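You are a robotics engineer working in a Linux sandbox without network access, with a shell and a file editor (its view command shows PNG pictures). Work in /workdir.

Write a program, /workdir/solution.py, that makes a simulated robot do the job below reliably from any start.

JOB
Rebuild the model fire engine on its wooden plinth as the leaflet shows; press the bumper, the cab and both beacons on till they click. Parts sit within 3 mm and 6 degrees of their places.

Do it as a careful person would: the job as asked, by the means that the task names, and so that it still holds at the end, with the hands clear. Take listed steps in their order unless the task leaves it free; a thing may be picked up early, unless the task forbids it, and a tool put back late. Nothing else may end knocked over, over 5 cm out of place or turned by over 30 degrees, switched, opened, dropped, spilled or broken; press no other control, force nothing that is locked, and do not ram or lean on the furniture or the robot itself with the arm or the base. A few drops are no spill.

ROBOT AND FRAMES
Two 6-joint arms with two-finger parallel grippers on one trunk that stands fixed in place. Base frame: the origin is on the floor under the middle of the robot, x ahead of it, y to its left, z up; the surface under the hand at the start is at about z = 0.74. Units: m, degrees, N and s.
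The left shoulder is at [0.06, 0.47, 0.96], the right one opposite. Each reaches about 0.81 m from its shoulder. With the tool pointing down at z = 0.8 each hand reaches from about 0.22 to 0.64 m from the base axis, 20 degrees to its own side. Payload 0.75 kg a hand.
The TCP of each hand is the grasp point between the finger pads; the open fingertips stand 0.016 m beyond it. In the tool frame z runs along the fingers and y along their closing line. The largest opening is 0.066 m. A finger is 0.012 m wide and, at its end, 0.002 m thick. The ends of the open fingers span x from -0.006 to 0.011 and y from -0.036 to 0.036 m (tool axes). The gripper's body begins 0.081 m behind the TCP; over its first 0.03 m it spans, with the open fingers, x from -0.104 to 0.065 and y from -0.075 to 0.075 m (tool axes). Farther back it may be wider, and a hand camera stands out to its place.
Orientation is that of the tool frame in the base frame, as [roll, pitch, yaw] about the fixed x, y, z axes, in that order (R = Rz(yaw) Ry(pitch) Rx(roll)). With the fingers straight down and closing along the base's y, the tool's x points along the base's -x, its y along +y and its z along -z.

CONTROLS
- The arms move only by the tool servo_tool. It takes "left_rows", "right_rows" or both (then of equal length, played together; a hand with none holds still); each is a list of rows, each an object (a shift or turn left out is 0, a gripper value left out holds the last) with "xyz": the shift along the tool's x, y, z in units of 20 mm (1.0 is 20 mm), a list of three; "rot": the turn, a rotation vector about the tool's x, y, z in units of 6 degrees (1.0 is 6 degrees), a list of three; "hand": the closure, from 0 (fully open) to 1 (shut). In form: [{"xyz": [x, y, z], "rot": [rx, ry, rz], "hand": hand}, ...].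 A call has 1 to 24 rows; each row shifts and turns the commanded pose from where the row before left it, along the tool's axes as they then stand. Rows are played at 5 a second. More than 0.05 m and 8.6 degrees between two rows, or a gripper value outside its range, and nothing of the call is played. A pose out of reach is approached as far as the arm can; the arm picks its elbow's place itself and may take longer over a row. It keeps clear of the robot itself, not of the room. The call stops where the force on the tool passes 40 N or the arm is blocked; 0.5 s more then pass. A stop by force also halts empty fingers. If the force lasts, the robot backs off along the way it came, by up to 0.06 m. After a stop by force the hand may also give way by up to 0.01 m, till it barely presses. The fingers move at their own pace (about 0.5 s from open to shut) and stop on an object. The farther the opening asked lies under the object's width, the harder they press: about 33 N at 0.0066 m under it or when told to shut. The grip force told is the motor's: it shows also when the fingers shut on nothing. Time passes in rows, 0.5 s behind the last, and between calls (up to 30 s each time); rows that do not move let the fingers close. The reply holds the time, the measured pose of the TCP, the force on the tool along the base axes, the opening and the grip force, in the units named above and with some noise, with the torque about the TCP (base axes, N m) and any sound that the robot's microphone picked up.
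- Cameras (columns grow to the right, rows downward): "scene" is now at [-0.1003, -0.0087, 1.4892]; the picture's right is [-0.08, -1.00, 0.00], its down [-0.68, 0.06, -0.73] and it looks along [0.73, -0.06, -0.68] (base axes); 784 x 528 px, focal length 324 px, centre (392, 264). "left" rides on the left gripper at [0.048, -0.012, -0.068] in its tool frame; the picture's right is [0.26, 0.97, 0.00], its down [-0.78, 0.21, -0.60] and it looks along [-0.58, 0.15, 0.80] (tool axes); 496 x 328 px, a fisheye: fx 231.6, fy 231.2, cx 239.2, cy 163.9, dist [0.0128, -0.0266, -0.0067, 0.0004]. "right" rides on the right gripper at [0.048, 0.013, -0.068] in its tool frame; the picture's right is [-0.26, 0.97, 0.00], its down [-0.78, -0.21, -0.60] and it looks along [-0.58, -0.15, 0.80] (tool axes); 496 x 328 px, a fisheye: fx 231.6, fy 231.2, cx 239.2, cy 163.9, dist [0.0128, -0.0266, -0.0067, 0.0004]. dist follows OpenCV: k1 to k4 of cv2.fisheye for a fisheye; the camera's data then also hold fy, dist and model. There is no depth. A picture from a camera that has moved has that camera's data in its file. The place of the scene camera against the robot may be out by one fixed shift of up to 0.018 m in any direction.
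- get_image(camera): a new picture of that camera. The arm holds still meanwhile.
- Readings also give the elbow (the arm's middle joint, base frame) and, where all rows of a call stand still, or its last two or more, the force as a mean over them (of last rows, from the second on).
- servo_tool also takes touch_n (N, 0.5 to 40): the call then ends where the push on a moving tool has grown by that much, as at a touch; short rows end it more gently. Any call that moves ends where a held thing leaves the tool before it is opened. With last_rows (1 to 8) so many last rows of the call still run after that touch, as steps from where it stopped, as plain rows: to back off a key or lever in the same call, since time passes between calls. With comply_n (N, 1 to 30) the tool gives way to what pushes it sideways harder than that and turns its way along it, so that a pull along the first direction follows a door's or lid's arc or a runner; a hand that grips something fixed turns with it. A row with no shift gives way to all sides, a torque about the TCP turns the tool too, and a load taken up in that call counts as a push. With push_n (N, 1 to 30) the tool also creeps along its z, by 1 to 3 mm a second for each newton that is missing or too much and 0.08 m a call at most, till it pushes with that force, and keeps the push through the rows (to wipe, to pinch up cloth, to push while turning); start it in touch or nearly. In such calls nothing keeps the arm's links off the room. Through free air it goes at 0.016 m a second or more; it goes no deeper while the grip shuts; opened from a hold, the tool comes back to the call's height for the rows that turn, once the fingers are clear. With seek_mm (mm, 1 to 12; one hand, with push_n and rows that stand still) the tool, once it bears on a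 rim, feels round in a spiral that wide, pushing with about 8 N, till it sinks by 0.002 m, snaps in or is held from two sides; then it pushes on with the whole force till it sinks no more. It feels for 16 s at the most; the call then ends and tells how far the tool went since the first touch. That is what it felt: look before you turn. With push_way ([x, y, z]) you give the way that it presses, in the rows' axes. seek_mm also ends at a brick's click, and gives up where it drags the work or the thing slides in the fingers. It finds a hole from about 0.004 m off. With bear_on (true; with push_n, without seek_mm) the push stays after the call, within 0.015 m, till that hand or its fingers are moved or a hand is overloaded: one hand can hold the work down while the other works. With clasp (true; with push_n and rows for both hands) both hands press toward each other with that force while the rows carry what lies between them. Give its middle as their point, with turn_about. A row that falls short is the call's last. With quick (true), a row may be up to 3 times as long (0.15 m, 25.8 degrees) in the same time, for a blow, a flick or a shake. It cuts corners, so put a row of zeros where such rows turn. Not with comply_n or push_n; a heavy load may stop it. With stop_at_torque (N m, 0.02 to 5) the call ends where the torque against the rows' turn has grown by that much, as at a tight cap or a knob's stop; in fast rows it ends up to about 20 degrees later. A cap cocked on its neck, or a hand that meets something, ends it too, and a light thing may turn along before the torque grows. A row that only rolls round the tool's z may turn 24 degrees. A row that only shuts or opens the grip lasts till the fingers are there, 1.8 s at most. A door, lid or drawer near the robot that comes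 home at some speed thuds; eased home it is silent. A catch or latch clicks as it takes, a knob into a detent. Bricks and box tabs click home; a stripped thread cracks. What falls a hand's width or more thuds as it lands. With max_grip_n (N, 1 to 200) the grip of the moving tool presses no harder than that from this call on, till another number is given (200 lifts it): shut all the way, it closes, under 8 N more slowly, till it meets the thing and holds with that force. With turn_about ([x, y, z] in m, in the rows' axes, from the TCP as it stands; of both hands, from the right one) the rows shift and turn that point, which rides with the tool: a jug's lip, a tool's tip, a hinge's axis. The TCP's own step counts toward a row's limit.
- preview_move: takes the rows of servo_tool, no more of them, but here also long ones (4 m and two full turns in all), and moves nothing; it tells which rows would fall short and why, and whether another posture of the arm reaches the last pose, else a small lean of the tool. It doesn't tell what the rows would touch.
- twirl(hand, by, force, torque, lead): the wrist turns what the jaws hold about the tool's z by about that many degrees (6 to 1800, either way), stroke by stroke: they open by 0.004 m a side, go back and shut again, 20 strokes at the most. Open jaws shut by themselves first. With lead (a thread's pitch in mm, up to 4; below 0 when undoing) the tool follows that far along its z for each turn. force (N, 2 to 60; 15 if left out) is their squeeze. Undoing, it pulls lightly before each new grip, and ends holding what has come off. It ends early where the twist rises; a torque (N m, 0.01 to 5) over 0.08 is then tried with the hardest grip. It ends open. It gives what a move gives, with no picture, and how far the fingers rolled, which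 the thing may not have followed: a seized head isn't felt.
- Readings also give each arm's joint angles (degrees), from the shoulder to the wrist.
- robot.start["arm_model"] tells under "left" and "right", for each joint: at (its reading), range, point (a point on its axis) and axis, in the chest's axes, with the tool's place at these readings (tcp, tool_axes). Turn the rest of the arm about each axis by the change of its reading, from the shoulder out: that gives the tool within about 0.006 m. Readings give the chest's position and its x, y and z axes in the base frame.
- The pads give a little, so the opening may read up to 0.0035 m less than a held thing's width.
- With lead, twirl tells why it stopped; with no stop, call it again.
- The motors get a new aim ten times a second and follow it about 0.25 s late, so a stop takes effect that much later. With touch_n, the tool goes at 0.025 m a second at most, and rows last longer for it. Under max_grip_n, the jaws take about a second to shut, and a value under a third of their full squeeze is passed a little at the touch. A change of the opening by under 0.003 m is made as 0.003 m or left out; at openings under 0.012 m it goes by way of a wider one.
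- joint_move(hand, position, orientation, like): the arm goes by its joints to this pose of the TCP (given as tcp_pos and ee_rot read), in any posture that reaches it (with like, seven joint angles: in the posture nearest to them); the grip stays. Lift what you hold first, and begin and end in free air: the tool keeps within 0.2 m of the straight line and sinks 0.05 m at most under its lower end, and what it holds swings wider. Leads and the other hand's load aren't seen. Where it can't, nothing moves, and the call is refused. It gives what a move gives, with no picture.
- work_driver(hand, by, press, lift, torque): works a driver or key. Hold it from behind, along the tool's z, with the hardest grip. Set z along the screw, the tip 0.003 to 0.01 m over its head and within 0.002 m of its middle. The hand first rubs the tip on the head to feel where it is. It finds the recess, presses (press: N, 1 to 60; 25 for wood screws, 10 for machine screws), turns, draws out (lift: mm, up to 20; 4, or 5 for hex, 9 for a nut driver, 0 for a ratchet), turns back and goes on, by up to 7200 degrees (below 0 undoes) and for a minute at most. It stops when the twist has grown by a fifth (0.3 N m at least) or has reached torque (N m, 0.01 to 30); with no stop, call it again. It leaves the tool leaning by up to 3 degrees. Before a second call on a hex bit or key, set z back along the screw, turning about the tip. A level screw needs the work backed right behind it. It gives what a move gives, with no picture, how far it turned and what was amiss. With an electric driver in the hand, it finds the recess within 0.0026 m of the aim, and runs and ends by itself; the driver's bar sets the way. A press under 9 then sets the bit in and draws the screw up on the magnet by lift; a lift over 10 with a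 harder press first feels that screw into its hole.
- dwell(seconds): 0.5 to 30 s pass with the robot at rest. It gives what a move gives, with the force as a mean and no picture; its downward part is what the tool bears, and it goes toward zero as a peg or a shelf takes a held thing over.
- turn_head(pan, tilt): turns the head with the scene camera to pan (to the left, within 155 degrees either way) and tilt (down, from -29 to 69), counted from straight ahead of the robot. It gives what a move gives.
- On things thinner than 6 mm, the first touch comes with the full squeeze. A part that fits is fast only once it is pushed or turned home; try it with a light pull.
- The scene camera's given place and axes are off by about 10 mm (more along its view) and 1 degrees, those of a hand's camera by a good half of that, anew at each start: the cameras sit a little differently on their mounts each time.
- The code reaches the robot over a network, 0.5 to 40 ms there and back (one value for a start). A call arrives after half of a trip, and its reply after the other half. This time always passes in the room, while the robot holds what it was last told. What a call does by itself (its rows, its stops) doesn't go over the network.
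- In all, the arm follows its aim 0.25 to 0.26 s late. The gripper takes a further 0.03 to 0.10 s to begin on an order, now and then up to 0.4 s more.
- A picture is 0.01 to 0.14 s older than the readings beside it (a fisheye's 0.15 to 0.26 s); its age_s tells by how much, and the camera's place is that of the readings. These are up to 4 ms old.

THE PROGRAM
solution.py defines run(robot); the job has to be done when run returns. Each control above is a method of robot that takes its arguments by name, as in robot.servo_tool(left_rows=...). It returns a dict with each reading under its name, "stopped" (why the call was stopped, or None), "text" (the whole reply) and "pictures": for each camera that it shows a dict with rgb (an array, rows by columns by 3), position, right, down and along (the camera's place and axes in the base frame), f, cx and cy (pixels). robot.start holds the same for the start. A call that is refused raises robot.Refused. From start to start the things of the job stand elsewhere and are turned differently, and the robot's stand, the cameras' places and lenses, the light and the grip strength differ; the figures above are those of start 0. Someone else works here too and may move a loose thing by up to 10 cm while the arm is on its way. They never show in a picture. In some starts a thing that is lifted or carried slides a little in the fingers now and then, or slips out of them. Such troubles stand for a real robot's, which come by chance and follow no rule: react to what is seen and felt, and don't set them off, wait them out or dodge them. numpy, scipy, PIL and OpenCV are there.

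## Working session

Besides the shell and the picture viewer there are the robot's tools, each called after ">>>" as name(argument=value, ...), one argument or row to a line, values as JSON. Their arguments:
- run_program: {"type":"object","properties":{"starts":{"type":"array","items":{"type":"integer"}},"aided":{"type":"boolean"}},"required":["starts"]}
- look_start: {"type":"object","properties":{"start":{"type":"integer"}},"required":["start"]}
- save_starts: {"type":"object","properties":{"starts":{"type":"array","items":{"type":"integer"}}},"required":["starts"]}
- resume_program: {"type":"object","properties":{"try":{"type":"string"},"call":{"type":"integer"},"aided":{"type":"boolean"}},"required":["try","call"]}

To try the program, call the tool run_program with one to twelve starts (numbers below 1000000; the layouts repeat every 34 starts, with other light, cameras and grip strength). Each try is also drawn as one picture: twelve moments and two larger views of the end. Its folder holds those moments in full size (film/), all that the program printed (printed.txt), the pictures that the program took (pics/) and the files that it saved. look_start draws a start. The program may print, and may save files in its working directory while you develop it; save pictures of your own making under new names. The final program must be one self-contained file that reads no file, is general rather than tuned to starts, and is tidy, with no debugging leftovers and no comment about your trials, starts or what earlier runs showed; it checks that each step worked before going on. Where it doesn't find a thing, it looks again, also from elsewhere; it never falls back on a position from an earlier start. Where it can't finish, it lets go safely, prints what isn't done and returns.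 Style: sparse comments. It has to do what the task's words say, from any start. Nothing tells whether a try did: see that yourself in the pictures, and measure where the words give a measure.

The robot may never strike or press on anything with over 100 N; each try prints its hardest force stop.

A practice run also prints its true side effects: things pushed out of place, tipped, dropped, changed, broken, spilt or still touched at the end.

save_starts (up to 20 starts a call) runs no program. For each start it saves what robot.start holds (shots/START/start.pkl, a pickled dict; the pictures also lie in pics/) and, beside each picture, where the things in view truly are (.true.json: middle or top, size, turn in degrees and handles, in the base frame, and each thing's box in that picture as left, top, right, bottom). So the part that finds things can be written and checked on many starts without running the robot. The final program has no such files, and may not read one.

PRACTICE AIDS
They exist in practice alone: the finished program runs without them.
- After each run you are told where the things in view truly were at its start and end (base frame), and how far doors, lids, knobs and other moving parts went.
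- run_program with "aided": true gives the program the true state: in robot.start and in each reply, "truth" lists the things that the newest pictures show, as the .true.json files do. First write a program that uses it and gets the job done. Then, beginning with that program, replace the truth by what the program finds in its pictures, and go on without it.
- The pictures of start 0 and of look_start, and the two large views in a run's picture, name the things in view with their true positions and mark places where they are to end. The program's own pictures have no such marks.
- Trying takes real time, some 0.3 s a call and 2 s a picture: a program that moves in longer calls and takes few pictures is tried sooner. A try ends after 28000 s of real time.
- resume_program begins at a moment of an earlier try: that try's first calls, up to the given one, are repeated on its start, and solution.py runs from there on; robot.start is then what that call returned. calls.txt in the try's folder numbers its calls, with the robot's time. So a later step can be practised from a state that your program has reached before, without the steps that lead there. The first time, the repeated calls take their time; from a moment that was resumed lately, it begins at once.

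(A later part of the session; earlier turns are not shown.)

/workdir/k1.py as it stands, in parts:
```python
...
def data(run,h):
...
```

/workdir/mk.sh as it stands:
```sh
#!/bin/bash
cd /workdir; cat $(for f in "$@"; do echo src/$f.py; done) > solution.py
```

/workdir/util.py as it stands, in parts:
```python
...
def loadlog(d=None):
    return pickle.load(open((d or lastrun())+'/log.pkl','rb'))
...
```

View /workdir/v/a.png

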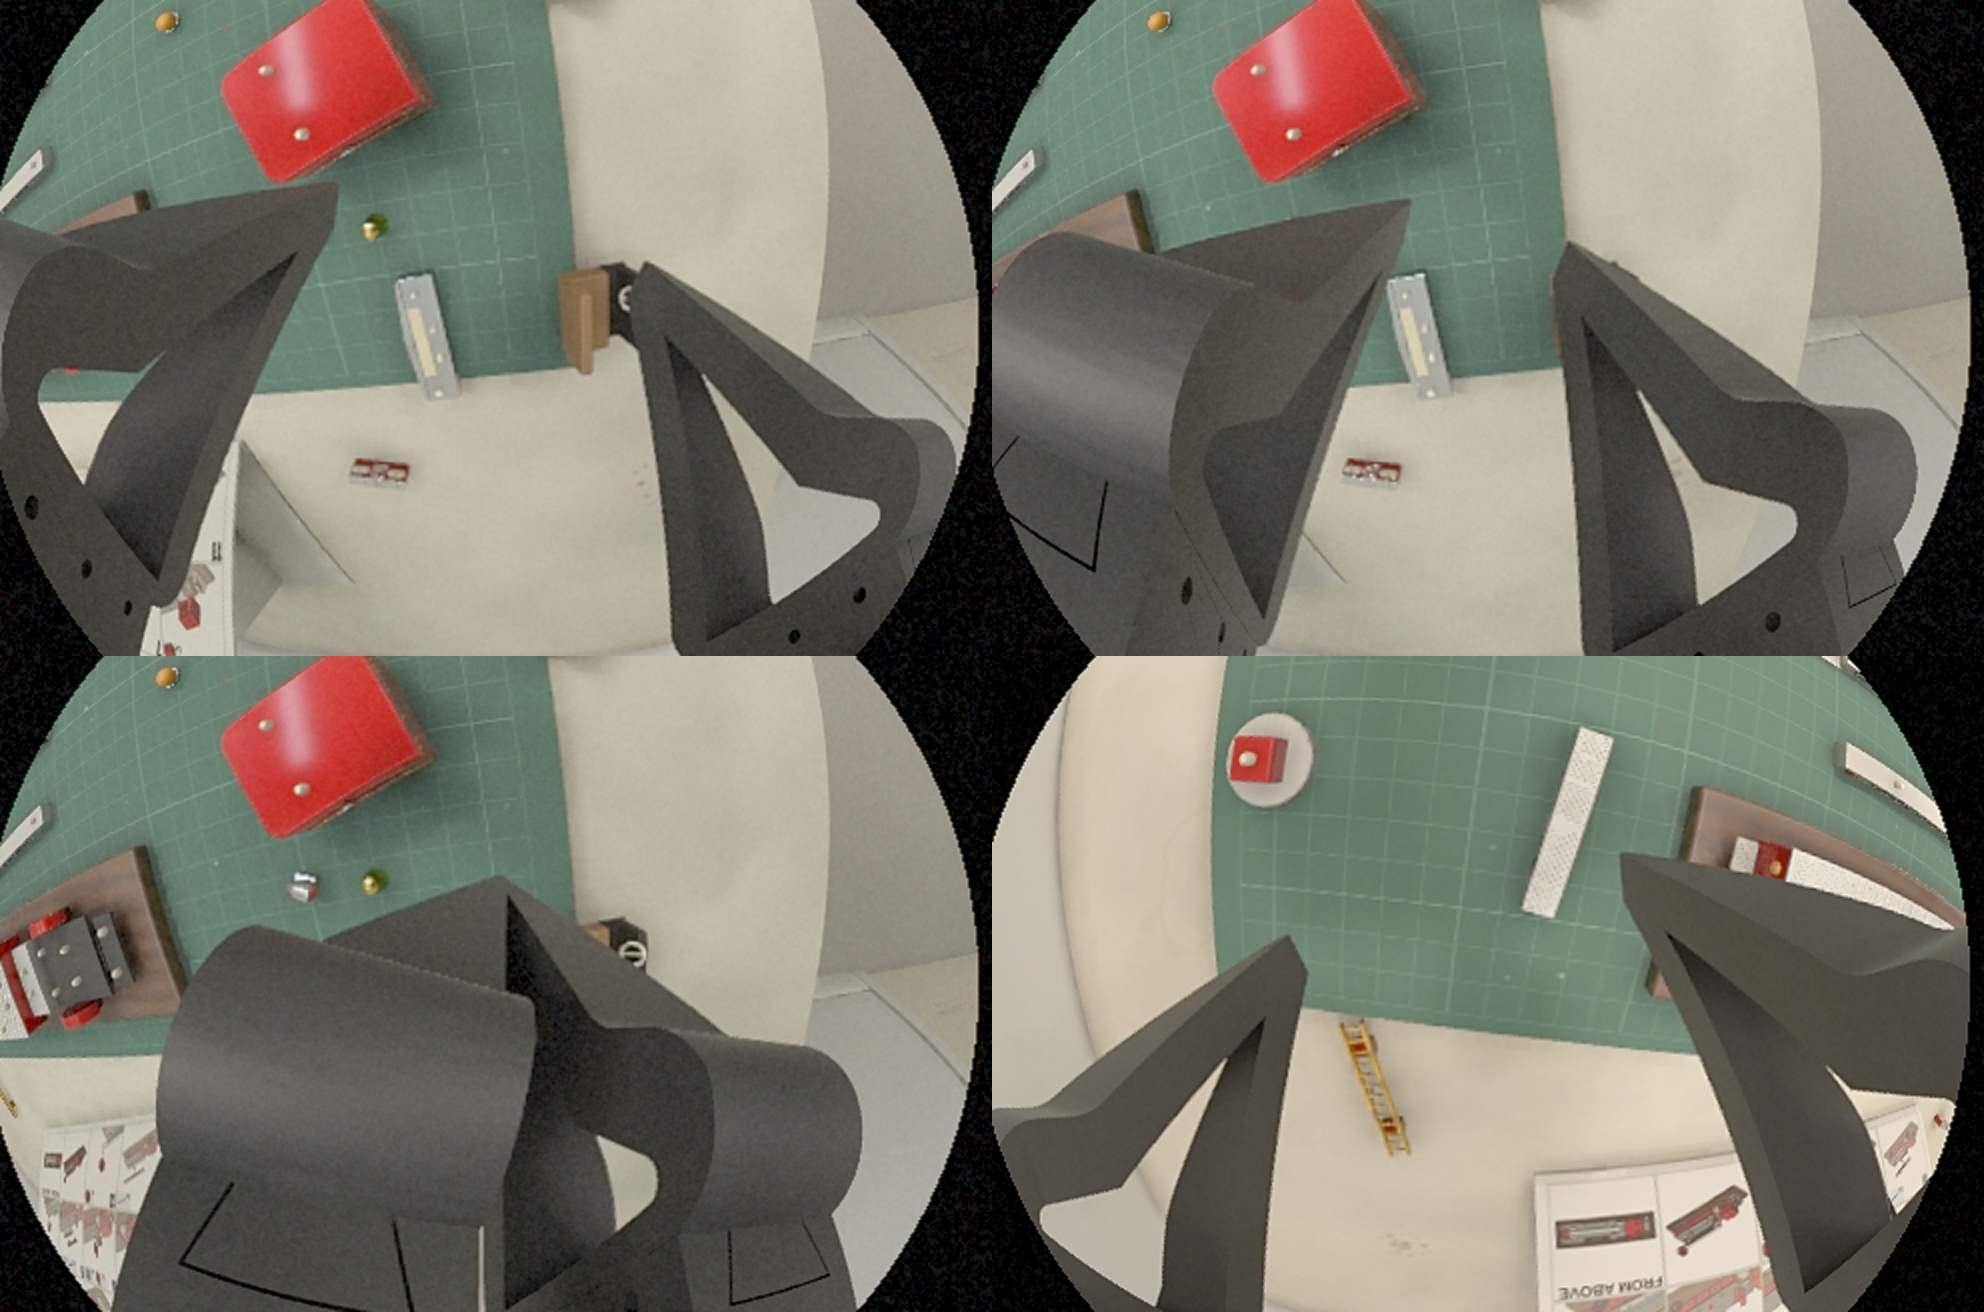

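```bash
cd /workdir
cat > src/a_geom.py <<'E'
"""Builds the model fire engine on its plinth, step by step as the leaflet shows.

Lengths are in mm, angles in radians, poses are 4 x 4 matrices. The world frame lies in the
middle of the work board's top; the board's printed grid tells where a hand camera truly is.
"""
import itertools

import cv2
import numpy as np
from scipy.spatial import ConvexHull
from scipy.spatial.transform import Rotation

DEG = np.pi / 180
UP = np.array([0.0, 0.0, 1.0])


# Geometry

def rx(a):
    c, s = np.cos(a), np.sin(a)
    return np.array([[1, 0, 0], [0, c, -s], [0, s, c]])


def ry(a):
    c, s = np.cos(a), np.sin(a)
    return np.array([[c, 0, s], [0, 1, 0], [-s, 0, c]])


def rz(a):
    c, s = np.cos(a), np.sin(a)
    return np.array([[c, -s, 0], [s, c, 0], [0, 0, 1]])


def pose(p=(0, 0, 0), R=None):
    T = np.eye(4)
    T[:3, 3] = p
    if R is not None:
        T[:3, :3] = R
    return T


def inv(T):
    return pose(-T[:3, 3] @ T[:3, :3], T[:3, :3].T)


def apply(T, points):
    return np.asarray(points) @ T[:3, :3].T + T[:3, 3]


def turn(v):
    return cv2.Rodrigues(np.array(v, float))[0]


def rotvec(R):
    v = np.array([R[2, 1] - R[1, 2], R[0, 2] - R[2, 0], R[1, 0] - R[0, 1]]) / 2
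    s, c = np.linalg.norm(v), (np.trace(R) - 1) / 2
    if c < -0.9:
        return Rotation.from_matrix(R).as_rotvec()
    return v * (np.arctan2(s, c) / s if s > 1e-12 else 1.0)


def nudge(T, x):
    """T shifted by x[:3] and turned about its own origin by x[3:], both in world axes."""
    return pose(T[:3, 3] + x[:3], turn(x[3:]) @ T[:3, :3])


def offset(A, B):
    """The nudge that takes B to A."""
    return np.r_[A[:3, 3] - B[:3, 3], rotvec(A[:3, :3] @ B[:3, :3].T)]


def raised(T, dz):
    return pose(T[:3, 3] + UP * dz, T[:3, :3])


def unit(v):
    return v / np.maximum(np.linalg.norm(v, axis=-1, keepdims=True), 1e-12)


def wrap(a):
    return (a + np.pi) % (2 * np.pi) - np.pi


def spread(shift, angle):
    """Information matrix of a pose that is known to these mm and degrees."""
    return np.diag(np.r_[np.ones(3) * shift, np.ones(3) * angle * DEG] ** -2.0)


def thinned(n, most):
    return np.unique(np.linspace(0, n - 1, min(n, most)).astype(int))


class Shape:
    """A union of convex solids, each given as (paint, corner points[, paint of its top])."""

    def __init__(self, solids, step=1.0):
        self.solids = solids
        self.planes, self.paints, edges = [], [], []
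        for number, (paint, points, *top) in enumerate(solids):
            hull = ConvexHull(points)
            eq = hull.equations
            same = (np.abs(eq[:, None] - eq[None]).max(2) < 1e-5).argmax(1)
            planes = eq[np.unique(same)]
            self.planes.append(planes)
            self.paints.append(np.where(planes[:, 2] > 0.7, top[0] if top else paint, paint))
            for i, j in itertools.product(range(len(eq)), range(3)):
                k = hull.neighbors[i, j]
                if i < k and same[i] != same[k]:
                    a, b = np.delete(hull.simplices[i], j)
                    edges.append((number, a, b, eq[i, :3], eq[k, :3]))
        self.low = np.array([s[1].min(0) for s in solids])
        self.high = np.array([s[1].max(0) for s in solids])
        corners = np.vstack([s[1] for s in solids])
        self.corners = corners[ConvexHull(corners).vertices]
        self.middle = (self.low.min(0) + self.high.max(0)) / 2
        self.size = self.high.max(0) - self.low.min(0)
        self.radius = np.linalg.norm(self.corners - self.middle, axis=1).max()
        self.sample_edges(edges, step)
        self.aspects = {}

    def sample_edges(self, edges, step):
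        rows = []
        for number, a, b, n1, n2 in edges:
            p, q = self.solids[number][1][[a, b]]
            length = np.linalg.norm(q - p)
            count = int(np.ceil(length / step - 0.2))
            rows += [np.r_[p + (q - p) * t, (q - p) / length, n1, n2, length / count, number, a, b, t]
                     for t in (np.arange(count) + 0.5) / max(count, 1)]
        rows = np.array(rows)
        p, n1, n2 = rows[:, :3], rows[:, 6:9], rows[:, 9:12]
        own = np.array([s[0] for s in self.solids])[rows[:, 13].astype(int)]
        keep = self.paint_at(p + 0.02 * (n1 + n2)) < 0
        first, second = self.paint_at(p + 0.02 * (n1 - n2)), self.paint_at(p + 0.02 * (n2 - n1))
        keep &= (first != own) & (second != own)
        keep |= (first < 0) != (second < 0) & (self.paint_at(p + 0.02 * (n1 + n2)) >= 0) & False
        self.edges = rows[keep]

    def paint_at(self, points):
        paint = np.full(len(points), -1)
        for solid, planes, low, high in zip(self.solids, self.planes, self.low, self.high):
            i = np.flatnonzero(((points > low) & (points < high)).all(1))
            paint[i[(points[i] @ planes[:, :3].T + planes[:, 3] < 0).all(1)]] = solid[0]
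        return paint

    def distance(self, points, within):
        """How far the points lie outside the shape, told up to 'within'."""
        best = np.full(len(points), float(within))
        near = np.flatnonzero((np.abs(points - self.middle) < self.size / 2 + within).all(1))
        for planes, low, high in zip(self.planes, self.low, self.high) if len(near) else ():
            p = points[near]
            box = np.maximum(low - p, p - high)
            i = np.flatnonzero(box.max(1) < within)
            if len(i):
                gap = (p[i] @ planes[:, :3].T + planes[:, 3]).max(1)
                gap = np.where(gap > 0, np.maximum(gap, np.linalg.norm(np.maximum(box[i], 0), axis=1)), gap)
                best[near[i]] = np.minimum(best[near[i]], gap)
        return best

    def cast(self, eye, rays):
        """Depth, paint and normal where unit rays from the eye first meet the shape."""
        depth, paint, normal = np.full(len(rays), np.inf), np.full(len(rays), -1), np.zeros((len(rays), 3))
        to = (self.low + self.high) / 2 - eye
        slack = (to ** 2).sum(1) - ((self.high - self.low) ** 2).sum(1) / 4
        near = (rays @ to.T >= np.sqrt(np.maximum(slack, 0))) | (slack < 0)
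        for k in np.flatnonzero(near.any(0)):
            i, planes = np.flatnonzero(near[:, k]), self.planes[k]
            slope = rays[i] @ planes[:, :3].T + 1e-12
            t = -(planes[:, :3] @ eye + planes[:, 3]) / slope
            entry = np.where(slope < 0, t, -np.inf)
            face, first = entry.argmax(1), entry.max(1)
            hit = (first > 0) & (first < np.where(slope > 0, t, np.inf).min(1)) & (first < depth[i])
            i, face = i[hit], face[hit]
            depth[i], paint[i], normal[i] = first[hit], self.paints[k][face], planes[face, :3]
        return depth, paint, normal

    def hides(self, eye, points):
        d = points - eye
        length = np.linalg.norm(d, axis=1)
        return self.cast(eye, d / length[:, None])[0] < length - 0.3

    def outline(self, eye, most):
        """The edge samples that show from the eye, and whether each lies on a contour."""
        e = self.edges
        sight = unit(eye - e[:, :3])
        a, b = (sight * e[:, 6:9]).sum(1), (sight * e[:, 9:12]).sum(1)
        contour = a * b < 0
        crease = ((e[:, 6:9] * e[:, 9:12]).sum(1) < 0.6) & (np.minimum(a, b) > 0)
        i = np.flatnonzero(contour | crease)
        i = i[thinned(len(i), 2 * most)]
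        i = i[~self.hides(eye, e[i, :3] + 0.05 * (e[i, 6:9] + e[i, 9:12]))]
        return e[i], contour[i]
E
sed -i '/& False$/d' src/a_geom.py
cat > src/c_pic.py <<'E'


# Pictures

BOARD = np.array([170.0, 440.0])
TABLE = -8.0
PITCH = 20.0


def sample(image, uv):
    """The image's values at these pixels, interpolated."""
    flat = uv.reshape(-1, 2).astype(np.float32)
    n = len(flat)
    padded = np.zeros((n // 1000 + 1, 1000, 2), np.float32)
    padded.reshape(-1, 2)[:n] = flat
    values = cv2.remap(image, padded, None, cv2.INTER_LINEAR, borderMode=cv2.BORDER_REPLICATE)
    return values.reshape(-1, *image.shape[2:])[:n].reshape(uv.shape[:-1] + image.shape[2:])


def blur(image, sigma):
    return cv2.GaussianBlur(image, (0, 0), sigma)


def grown(mask, by):
    kernel = cv2.getStructuringElement(cv2.MORPH_ELLIPSE, (2 * abs(by) + 1,) * 2)
    return (cv2.dilate if by > 0 else cv2.erode)(mask.astype(np.uint8), kernel) > 0


class Picture:
    def __init__(self, data):
        self.rgb = np.asarray(data["rgb"], np.float32)
        self.f = np.array([data["f"], data.get("fy", data["f"])])
        self.centre = np.array([data["cx"], data["cy"]])
        self.dist = data["dist"] if data.get("model") == "fisheye" else None
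        u, _, v = np.linalg.svd(np.stack([data["right"], data["down"], data["along"]], 1))
        self.told = pose(1000 * np.array(data["position"]), u @ v)
        self.T = self.told
        self.smooth = blur(self.rgb, 0.7)
        h, w = self.rgb.shape[:2]
        self.pixels = np.stack(np.meshgrid(np.arange(w), np.arange(h)), 2).astype(np.float32)
        self.free = np.zeros((h, w), bool)
        self.free[3:-3, 3:-3] = True
        if self.dist is not None:
            self.free &= np.linalg.norm(self.pixels - [w / 2, h / 2], axis=2) < 0.475 * w
        soft = blur(self.rgb, 1.5)
        self.green = (soft[..., 1] > 1.12 * soft[..., 0]) & (soft[..., 1] > np.maximum(soft[..., 2], 20))

    def bend(self, t):
        k, s = self.dist, t * t
        return 1 + s * (k[0] + s * (k[1] + s * (k[2] + s * k[3])))

    def pixel(self, local):
        if self.dist is None:
            scale = 1 / np.maximum(local[..., 2], 1e-3)
        else:
            r = np.maximum(np.hypot(local[..., 0], local[..., 1]), 1e-9)
            t = np.minimum(np.arctan2(r, local[..., 2]), 1.3)
            scale = t * self.bend(t) / r
        return local[..., :2] * scale[..., None] * self.f + self.centre

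    def ray(self, uv):
        xy = (uv - self.centre) / self.f
        if self.dist is None:
            return unit(np.concatenate([xy, np.ones_like(xy[..., :1])], -1))
        t = r = np.clip(np.linalg.norm(xy, axis=-1, keepdims=True), 1e-9, 1.15)
        for _ in range(6):
            t = r / self.bend(t)
        return np.concatenate([unit(xy) * np.sin(t), np.cos(t)], -1)

    def project(self, points):
        return self.pixel(apply(inv(self.T), points))

    def on_level(self, uv, z=0.0):
        d = self.ray(uv) @ self.T[:3, :3].T
        return self.T[:3, 3] + d * ((z - self.T[2, 3]) / np.minimum(d[..., 2:], -1e-3))

    def shows(self, uv):
        h, w = self.free.shape
        return self.free[np.clip(np.rint(uv[..., 1]).astype(int), 0, h - 1),
                         np.clip(np.rint(uv[..., 0]).astype(int), 0, w - 1)]

    def fill(self, mask, local):
        """Marks what the convex hull of these camera-frame points covers."""
        local = local[local[:, 2] > 0]
        if len(local) >= 4:
            pairs = np.array(list(itertools.combinations(local, 2)))
            t = np.linspace(0, 1, 6)[:, None, None]
            uv = self.pixel(pairs[:, 0] * t + pairs[:, 1] * (1 - t)).reshape(-1, 2)
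            cv2.fillConvexPoly(mask, cv2.convexHull(np.rint(uv * 8).astype(np.int32)), 1, shift=3)


def grid_marks(pic):
    """Points on the board's printed lines: their rays, the normals of their planes of sight, weights."""
    region = grown(grown(pic.green, 1), -4) & pic.free
    if region.sum() < 1500:
        return None
    g = blur(np.log(pic.rgb.sum(2) + 10), 1.25)
    gx, gy, xx, xy, yy = (cv2.Sobel(g, cv2.CV_32F, i, j) / (8 if i + j == 1 else 4)
                          for i, j in ((1, 0), (0, 1), (2, 0), (1, 1), (0, 2)))
    ridge = np.maximum(np.hypot((xx - yy) / 2, xy) - (xx + yy) / 2, 0)
    angle = 0.5 * np.arctan2(blur(-2 * xy * ridge, 2.5), blur((yy - xx) * ridge, 2.5))
    nx, ny = np.cos(angle), np.sin(angle)
    curve = -(xx * nx * nx + 2 * xy * nx * ny + yy * ny * ny)
    along = xx * ny * ny - 2 * xy * nx * ny + yy * nx * nx
    floor = max(0.003, 4.5 * np.median(np.abs(along[region])))
    shift = (gx * nx + gy * ny) / np.maximum(curve, 1e-6)
    m = region & (np.abs(shift) < 0.55) & (curve > floor)
    if m.sum() < 150:
        return None
    uv = pic.pixels[m] + shift[m, None] * np.c_[nx[m], ny[m]]
    rays = pic.ray(uv)
    return rays, unit(np.cross(rays, pic.ray(uv + np.c_[-ny[m], nx[m]]))), np.minimum(curve[m] / floor - 0.7, 4.0)


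def grid_axes(normals, R):
    lean = np.abs(normals @ R.T)[:, :2]
    return 1 - lean.argmin(1), lean.min(1)


def fit_grid(pic, marks, T, prior, scales=(4, 3, 2, 1.5, 1, 0.7, 0.5, 0.5)):
    """The camera pose near T that lays the marks on the grid, its information, and the share that fits."""
    rays, normals, weight = marks
    axis, lean = grid_axes(normals, T[:3, :3])
    use = (lean < 0.15) & (rays @ T[2, :3] < -0.3)
    rays, axis, weight = rays[use], axis[use], weight[use]
    if len(rays) < 120:
        return T, np.zeros((6, 6)), 0.0
    i, start = np.arange(len(rays)), T
    for scale in scales:
        d = rays @ T[:3, :3].T
        t = -T[2, 3] / np.minimum(d[:, 2], -0.05)
        x = (T[:3, 3] + d * t[:, None])[i, axis]
        across = np.zeros_like(d)
        across[i, axis], across[:, 2] = 1, d[i, axis] * t / T[2, 3]
        zoom = pic.f[0] / (t * np.linalg.norm(across, axis=1))
        J = np.c_[across, np.cross(d * t[:, None], across)] * zoom[:, None]
        r = (x - np.round(x / PITCH) * PITCH) * zoom
        w = 0.1 * weight / (1 + (r / scale) ** 2) ** 2
        info = J.T @ (J * w[:, None])
        T = nudge(T, -np.linalg.solve(info + prior, J.T @ (w * r) + prior @ offset(T, start)))
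    return T, info, float(weight[np.abs(r) < 0.8].sum() / weight.sum())


def find_grid(pic, marks, T):
    """As fit_grid, for a pose that may be several degrees and some grid cells out."""
    rays, normals, weight = marks
    R = T[:3, :3]
    for scale in (0.15, 0.1, 0.07, 0.05, 0.04, 0.03, 0.03):
        m = normals @ R.T
        k = np.abs(m[:, :2]).argmin(1)
        r, J = m[np.arange(len(m)), k], np.cross(m, np.eye(3)[k])
        w = weight / (1 + (r / scale) ** 2) ** 2
        R = turn(-np.linalg.solve(J.T @ (J * w[:, None]) + np.eye(3), J.T @ (w * r))) @ R
    axis, lean = grid_axes(normals, R)
    use = np.flatnonzero((lean < 0.12) & (rays @ R[2] < -0.5))
    use = use[thinned(len(use), 1200)]
    heights = np.maximum(T[2, 3] + np.arange(-35, 35, 0.6), 30)
    best = (0, T)
    for tip in itertools.product((-0.024, -0.012, 0, 0.012, 0.024), repeat=2):
        tried = turn([*tip, 0]) @ R
        d = rays[use] @ tried.T
        waves = np.array([np.exp(2j * np.pi / PITCH * np.outer(heights, d[m, j] / -d[m, 2])) @ weight[use][m]
                          for j, m in ((0, axis[use] == 0), (1, axis[use] == 1))])
        k = np.abs(waves).sum(0).argmax()
        if np.abs(waves[:, k]).sum() > best[0]:
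            phase = -np.angle(waves[:, k]) * PITCH / (2 * np.pi)
            xy = phase + np.round((T[:2, 3] - phase) / PITCH) * PITCH
            best = (np.abs(waves[:, k]).sum(), pose([*xy, heights[k]], tried))
    found, info, share = fit_grid(pic, marks, best[1], spread(10, 3))
    return pose(found[:3, 3] + [*grid_cell(pic, marks, found), 0], found[:3, :3]), info, share


def grid_cell(pic, marks, T):
    """The shift by whole cells that suits the board's outline and its heavy lines."""
    rays, normals, weight = marks
    d = pic.ray(pic.pixels[2::4, 2::4]) @ T[:3, :3].T
    use = pic.free[2::4, 2::4] & (d[..., 2] < -0.35)
    ground = T[:2, 3] + d[use][:, :2] * (-T[2, 3] / d[use][:, 2:])
    green = grown(pic.green, -1)[2::4, 2::4][use]
    level = pic.smooth[2::4, 2::4][use].sum(1)
    bare = ~green & (level > 1.6 * np.median(level[green])) if green.any() else green
    axis, d = grid_axes(normals, T[:3, :3])[0], rays @ T[:3, :3].T
    lines = np.rint((T[:2, 3] + d[:, :2] * (-T[2, 3] / np.minimum(d[:, 2:], -0.05))) / PITCH).astype(int)
    heavy = [np.bincount(lines[axis == j, j] % 5, weight[axis == j] ** 2, 5) + 1 for j in (0, 1)]

    def merit(cell):
        inside = (np.abs(ground + PITCH * np.array(cell)) < BOARD).all(1)
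        outline = -((green & ~inside).sum() + (bare & inside).sum()) / max(green.sum(), 100)
        return 10 * outline + sum(heavy[j][-cell[j] % 5] / heavy[j].sum() for j in (0, 1)) * 3 - 0.02 * np.dot(cell, cell)

    return PITCH * np.array(max(itertools.product(range(-4, 5), repeat=2), key=merit))
E
cat > src/d_kin.py <<'E'


# Arm kinematics, and how far the readings are from the truth

UPPER_ARM, FOREARM, HAND, CRANK = 305.94, 300.0, 199.7, 11.31 * DEG


def forward(shoulder, q):
    base = rz(q[0])
    fore = base @ ry(q[1] + q[2])
    R = fore @ rz(q[3]) @ ry(q[4]) @ rz(q[5])
    return pose(shoulder + base @ ry(q[1] + CRANK)[:, 2] * UPPER_ARM + fore[:, 2] * FOREARM + R[:, 2] * HAND, R)


def inverse(shoulder, T):
    """The joint angles for a tool pose, and the span from shoulder to wrist that it asks for."""
    d = T[:3, 3] - T[:3, 2] * HAND - shoulder
    span = np.linalg.norm(d)
    s = np.clip(span, 50, UPPER_ARM + FOREARM - 1e-3)
    swing = np.arctan2(d[1], d[0])
    lift = (np.arctan2(np.hypot(d[0], d[1]), d[2]) - CRANK
            - np.arccos((UPPER_ARM ** 2 + s * s - FOREARM ** 2) / (2 * UPPER_ARM * s)))
    elbow = np.pi + CRANK - np.arccos((UPPER_ARM ** 2 + FOREARM ** 2 - s * s) / (2 * UPPER_ARM * FOREARM))
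    M = (rz(swing) @ ry(lift + elbow)).T @ T[:3, :3]
    wrist = np.arctan2(M[1, 2], M[0, 2]), np.arccos(np.clip(M[2, 2], -1, 1)), np.arctan2(M[2, 1], -M[2, 0])
    return np.array([swing, lift, elbow, *wrist]), span


def gravity_load(q):
    """Gravity's torque on each joint, as a share of the shoulder's at full stretch."""
    fore = ry(q[1] + q[2])
    hand = fore @ rz(q[3]) @ ry(q[4])
    twist = 0.09 * np.cross(UP, hand[:, 2])
    elbow = 0.45 * fore[0, 2] + twist[1]
    return np.array([0, 0.61 * np.sin(q[1] + CRANK) + elbow, elbow, twist @ fore[:, 2], twist @ hand[:, 1], 0])


class Calibration:
    """A Kalman filter from joint readings to the hand camera's true pose.

    State: joint offsets, flex under gravity, the camera's mount, the arm's stand, and
    joint errors that hold only near the last posture seen.
    """
    SIGMA = np.r_[np.array([1, 1, 1, 2.5, 2.5, 2, 0, 0.7, 1.5, 1.5, 1.5, 0]) * DEG, 6, 6, 6, np.full(3, 1.2 * DEG),
                  25, 25, 6, np.array([0.3, 0.3, 1.5, 0.05, 0.08, 0.1, 0.15, 0.15, 0.1]) * DEG]
    LOCAL = slice(24, 30)

    def __init__(self, shoulder, mount, world_from_base):
        self.shoulder, self.mount = shoulder, mount
        self.stand = world_from_base @ pose(shoulder)
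        self.x, self.P = np.zeros(30), np.diag(self.SIGMA ** 2 + 1e-14)
        self.last, self.sightings = np.zeros(6), 0

    def nearness(self, q):
        return np.exp(-np.linalg.norm((q - self.last) / [0.5, 0.5, 0.5, 0.8, 0.8, 1.5]))

    def errors(self, q, x):
        return x[:6] + x[6:12] * gravity_load(q) + x[self.LOCAL]

    def model(self, q, x):
        tool = nudge(self.stand, x[18:24]) @ forward(np.zeros(3), q + self.errors(q, x))
        return tool @ nudge(self.mount, x[12:18])

    def state_at(self, q):
        fade = np.ones(30)
        fade[self.LOCAL] = self.nearness(q)
        P = self.P * np.outer(fade, fade) + np.diag((1 - fade ** 2) * self.SIGMA ** 2)
        return self.x * fade, P

    def camera(self, q):
        return self.model(q, np.r_[self.x[:24], self.x[self.LOCAL] * self.nearness(q)])

    def jacobian(self, q, x):
        T = self.model(q, x)
        return T, np.array([offset(self.model(q, x + d), T) for d in np.eye(30) * 1e-5]).T * 1e5

    def doubt(self, q):
        x, P = self.state_at(q)
        H = self.jacobian(q, x)[1]
        return H @ P @ H.T + np.linalg.inv(spread(0.1, 0.03))

    def learn(self, q, T, info):
        start, P = self.state_at(q)
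        noise = np.linalg.inv(info + spread(1e3, 1e3)) + np.linalg.inv(spread(0.1, 0.04))
        x = start
        for _ in range(3 if self.sightings < 6 else 1):
            guess, H = self.jacobian(q, x)
            gain = P @ H.T @ np.linalg.inv(H @ P @ H.T + noise)
            x = start + gain @ (offset(T, guess) + H @ (x - start))
        P = P - gain @ H @ P
        self.x, self.P, self.last = x, (P + P.T) / 2, q
        self.sightings += 1

    def joints(self, camera):
        """The readings at which the camera truly has this pose, and the span that takes."""
        tool = inv(nudge(self.stand, self.x[18:24])) @ camera @ inv(nudge(self.mount, self.x[12:18]))
        true, span = inverse(np.zeros(3), tool)
        q = true
        for _ in range(2):
            q = true - self.errors(q, np.r_[self.x[:24], self.x[self.LOCAL] * self.nearness(q)])
        return q, span
E
cat > dev.py <<'E'
import os
os.environ['OPENBLAS_NUM_THREADS']='1'
import glob,pickle,sys,time,json
from util import montage,lastrun,loadlog
for f in sorted(glob.glob('/workdir/src/[a-w]_*.py')): exec(compile(open(f).read(),f,'exec'))
np.set_printoptions(suppress=True,linewidth=200,precision=2)
SHO={'left':np.array([60,470,960.]),'right':np.array([60,-470,960.])}
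def readpose(r,h): return pose(1000*np.array(r[h+'_tcp_pos']),Rotation.from_euler('xyz',r[h+'_ee_rot'],degrees=True).as_matrix())
def fmt(x): return str(np.r_[x[:3],x[3:]/DEG].round(2))
E
cat > prep.py <<'E'
from dev import *
def prep(run,verbose=False):
    L=loadlog(run); TT=[t for e in L for t in e.get('truth') or []]
    B=[t for t in TT if 'board' in t['name']]
    ch=[t for t in TT if 'chassis' in t['name']][0]
    if B: B=pose([*np.array(B[0]['centre'][:2])*1000,748],rz((B[0]['yaw']+90)*DEG))
    else: B=pose([ch['centre'][0]*1000-72,ch['centre'][1]*1000,748],rz((ch['yaw']+90)*DEG))
    out=[]; cal={}; truth={}
    for i,e in enumerate(L):
        if 'time' in e: last=e
        for t in e.get('truth') or []:
            k=t['name']
            if 'beacon' in k:
                ks=[n for n in truth if 'beacon' in n and np.hypot(*(np.array(truth[n]['centre'])-t['centre'])[:2])<0.005]
                k=ks[0] if ks else 'amber beacon %d'%sum('beacon' in n for n in truth)
            truth[k]=t
        if e['tag']=='start': continue
        for h,d in e['pictures'].items():
            if h=='scene': continue
            pic=Picture(d); Tr=readpose(last,h)
            if h not in cal: cal[h]=Calibration(SHO[h],inv(readpose(L[0],h))@Picture(L[0]['pictures'][h]).told,inv(B))
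            c=cal[h]; q=inverse(SHO[h],Tr)[0]; T0=c.camera(q); m=grid_marks(pic); share=0; T=T0
            if m is not None:
                C=c.doubt(q); wide=np.sqrt(np.diag(C)[:3].max())>3
                T,info,share=find_grid(pic,m,T0) if wide else fit_grid(pic,m,T0,np.linalg.inv(C)/4)
                d6=offset(T,T0); maha=d6@np.linalg.solve(C+np.linalg.inv(info+spread(1e3,1e3)),d6)
                if share>0.7 and maha<60: c.learn(q,T,info)
                else: T=T0
                if verbose: print(i,h[0],e['tag'][:16].ljust(16),'W' if wide else ' ',len(m[0]),'%.2f'%share,'maha %.1f'%maha,fmt(d6))
            out.append(dict(run=run,i=i,h=h,tag=e['tag'],data=d,T=c.camera(q),share=share,q=q,width=last[h+'_gripper_width']*1000,truth=dict(truth),B=B,Tr=Tr))
    for o in out: o['mount']=nudge(cal[o['h']].mount,cal[o['h']].x[12:18]); o['mount0']=cal[o['h']].mount
    for h,c in cal.items(): print(run,h,'off',c.x[:6]/DEG,'flex',c.x[7:11]/DEG,'mount',fmt(c.x[12:18]),'stand',fmt(c.x[18:24]),'n',c.sightings,sum(o['h']==h for o in out))
    pickle.dump(out,open(run+'/views.pkl','wb'))
if __name__=='__main__':
    for r in sys.argv[2:]: prep(r,sys.argv[1]=='v')
E
time python3 prep.py v runs/007_start23 > v/o.txt; head -12 v/o.txt; grep ' r ' v/o.txt | head -10; tail -8 v/o.txt; python3 prep.py q runs/007_start17 runs/008*
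```

```text
4 l home             W 933 0.99 maha 2.4 [18.87  3.35  2.64 -0.16  4.39  1.3 ]
5 r home             W 2441 0.95 maha 4.7 [ 9.17  4.2  10.25  3.82  2.27 -3.88]
7 l fire engine chas W 2549 0.94 maha 3.0 [-13.29  -5.93   6.98   1.82   0.72  -0.37]
9 l fire engine chas W 3159 0.96 maha 1.2 [-2.23 -1.32  0.85 -0.03 -0.56  0.03]
11 l fire engine chas   2931 0.99 maha 2.9 [ 1.35 -1.19 -1.61 -0.06 -0.3   0.08]
13 l fire engine chas   2730 0.94 maha 0.8 [ 0.99  0.13 -0.31 -0.11  0.    0.01]
15 l fire engine chas   2302 0.99 maha 0.6 [ 0.33 -0.48  0.02 -0.06 -0.06  0.02]
17 l fire engine chas   1981 0.97 maha 0.3 [ 0.02 -0.25 -0.04 -0.02  0.02 -0.04]
19 l headlight panel|   2540 0.90 maha 1.8 [ 0.75 -0.27 -0.46  0.05 -0.04  0.05]
21 l headlight panel|   1174 0.95 maha 2.2 [-0.04 -0.69 -0.14 -0.03  0.12  0.18]
23 l headlight panel|   2598 0.97 maha 3.6 [ 0.7  -0.43  0.61  0.18  0.07  0.03]
25 l headlight panel|   1994 0.93 maha 1.3 [-0.16  0.18 -0.13  0.18 -0.12  0.04]
5 r home             W 2441 0.95 maha 4.7 [ 9.17  4.2  10.25  3.82  2.27 -3.88]
124 r fire engine chas W 1821 0.96 maha 0.8 [-5.02 -5.86 -4.18 -0.67  0.96  0.16]
126 r fire engine chas   2520 0.97 maha 2.4 [-0.64 -0.8   1.56  0.12 -0.06 -0.01]
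128 r fire engine chas W 1488 0.96 maha 2482.7 [76.65  0.7  -1.03 -0.22 -0.39  0.02]
130 r fire engine chas   2312 0.98 maha 4.9 [-2.11 -0.22 -0.61 -0.51 -0.27 -0.06]
132 r fire engine chas   1106 0.98 maha 2.1 [-1.57 -1.52 -1.18 -0.17  0.07  0.09]
134 r fire engine chas   1659 0.97 maha 0.8 [ 0.58 -0.07  0.66 -0.08 -0.02 -0.05]
136 r fire engine chas   1639 0.97 maha 4.5 [ 0.84  0.51  1.55  0.16 -0.15 -0.07]
138 r fire engine chas   2109 0.96 maha 4.7 [ 0.05  0.05 -2.1  -0.12  0.33  0.1 ]
140 r fire engine chas   2373 0.97 maha 1.2 [-0.51  0.22 -0.84 -0.08  0.16  0.05]
255 r rescue basket|33   1847 0.91 maha 14.8 [-0.16 -0.77 -0.13 -0.39 -0.01  0.66]
257 r rescue basket|20   2672 0.93 maha 0.7 [-0.46  0.04 -0.08  0.06  0.07 -0.09]
259 r rescue basket|29   3078 0.98 maha 0.6 [-0.32  0.02 -0.29  0.03 -0.03 -0.05]
261 r rescue basket|20   2548 0.99 maha 13.1 [-1.01  0.28  0.24 -0.02  0.07  0.47]
263 r rescue basket|24   2073 0.95 maha 1.1 [ 0.15  0.21  0.07  0.12 -0.06 -0.13]
265 r rescue basket|15   2672 0.99 maha 1.3 [ 0.02 -0.01 -0.61 -0.03  0.07  0.08]
runs/007_start23 left off [-0.21 -0.09  0.45  1.5   2.71 -2.15] flex [ 0.28 -1.04 -0.11 -0.8 ] mount [-3.02 -4.62 -1.94  0.77  0.07 -0.51] stand [12.52  0.72  0.6   0.07 -0.14 -0.47] n 50 51
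runs/007_start23 right off [-0.36 -0.24  0.99  3.46  1.97  1.55] flex [ 0.52 -2.1   0.17 -0.65] mount [-2.89  0.54 -5.63 -0.4   0.01  0.42] stand [ 6.59 -2.24 -0.15  0.12 -0.31 -0.88] n 71 72
runs/007_start17 left off [-0.33  0.01  0.37  2.06  0.62 -0.26] flex [ 0.29 -1.56 -0.23 -0.42] mount [-3.44  1.42  4.49 -0.83 -0.7  -0.15] stand [ 5.99  2.28 -0.07  0.3  -0.21 -0.82] n 72 72
runs/007_start17 right off [-1.39 -0.03 -2.   -3.17  4.07 -2.43] flex [ 0.18 -0.11 -1.    0.02] mount [18.54 17.84 17.81 -0.94  1.13 -3.02] stand [30.28 20.45  6.42 -0.27 -0.22 -3.15] n 4 56
runs/008_start2 left off [-0.12  0.1  -0.15  1.35  1.81 -1.58] flex [-0.04 -0.21  0.13  0.21] mount [-2.52  1.93  0.62 -0.02 -0.07 -0.68] stand [ 4.9   0.19  0.88  0.09  0.05 -0.25] n 14 14
runs/008_start2 right off [-0.03  0.2  -0.59  0.97 -3.43 -2.34] flex [ 0.02 -0.82  0.05 -0.02] mount [-9.37 -1.36 15.66  0.36 -0.3  -1.39] stand [-16.14  -4.21  -2.12   0.06   0.12  -0.06] n 14 14
runs/008_start8 left off [ 0.81 -0.06 -1.11 -5.36 -2.92  6.59] flex [-0.23 -1.05 -0.   -0.13] mount [-11.27   1.83   3.43   3.13   5.14   1.59] stand [-14.9   19.38  -2.05  -0.1   -0.61   1.97] n 5 14
runs/008_start8 right off [-0.16  0.02  0.36  0.68  2.07 -1.42] flex [ 0.08 -0.67  0.01 -0.12] mount [-4.85  1.62  5.97 -0.23 -0.13 -0.74] stand [ 6.02  1.13  0.38  0.03 -0.09 -0.36] n 14 14
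runs/008_start9 left off [ 0.23  0.05 -0.13 -2.37  0.13  2.26] flex [ 0.   -0.34  0.19  0.26] mount [ 4.39  2.47 -5.26  0.28 -0.53  0.66] stand [-0.45  3.67  1.94 -0.15  0.12  0.49] n 14 14
runs/008_start9 right off [-0.17  0.07 -0.27  2.04  2.53  0.21] flex [-0.2  -0.11  0.25  0.27] mount [-11.95  -1.27   1.16   0.03  -0.2   -0.81] stand [ 7.21 -3.47  1.2   0.11  0.27 -0.4 ] n 14 14
real	0m5.809s
user	0m5.109s
sys	0m0.593s
```

```bash
cd /workdir; ls; ls src runs; wc -l src/*.py *.py
```

```text
crops.py
dev.py
f1.py
g1.py
g2.py
k1.py
mk.sh
pics
prep.py
runs
shots
solution.py
src
start0
tab.py
tab2.py
tab3.py
util.py
v
runs:
003_start5
004_start0
005_start0
006_start21
007_start17
007_start23
008_start2
008_start8
008_start9

src:
a_geom.py
c_pic.py
d_kin.py
x1.py
x2.py
x3.py
x4.py
x_base.py
  190 src/a_geom.py
  191 src/c_pic.py
  101 src/d_kin.py
   19 src/x1.py
   22 src/x2.py
   49 src/x3.py
   16 src/x4.py
   72 src/x_base.py
   22 crops.py
    9 dev.py
   13 f1.py
   34 g1.py
   44 g2.py
   40 k1.py
   35 prep.py
   88 solution.py
   14 tab.py
   18 tab2.py
    8 tab3.py
   46 util.py
 1031 total
```

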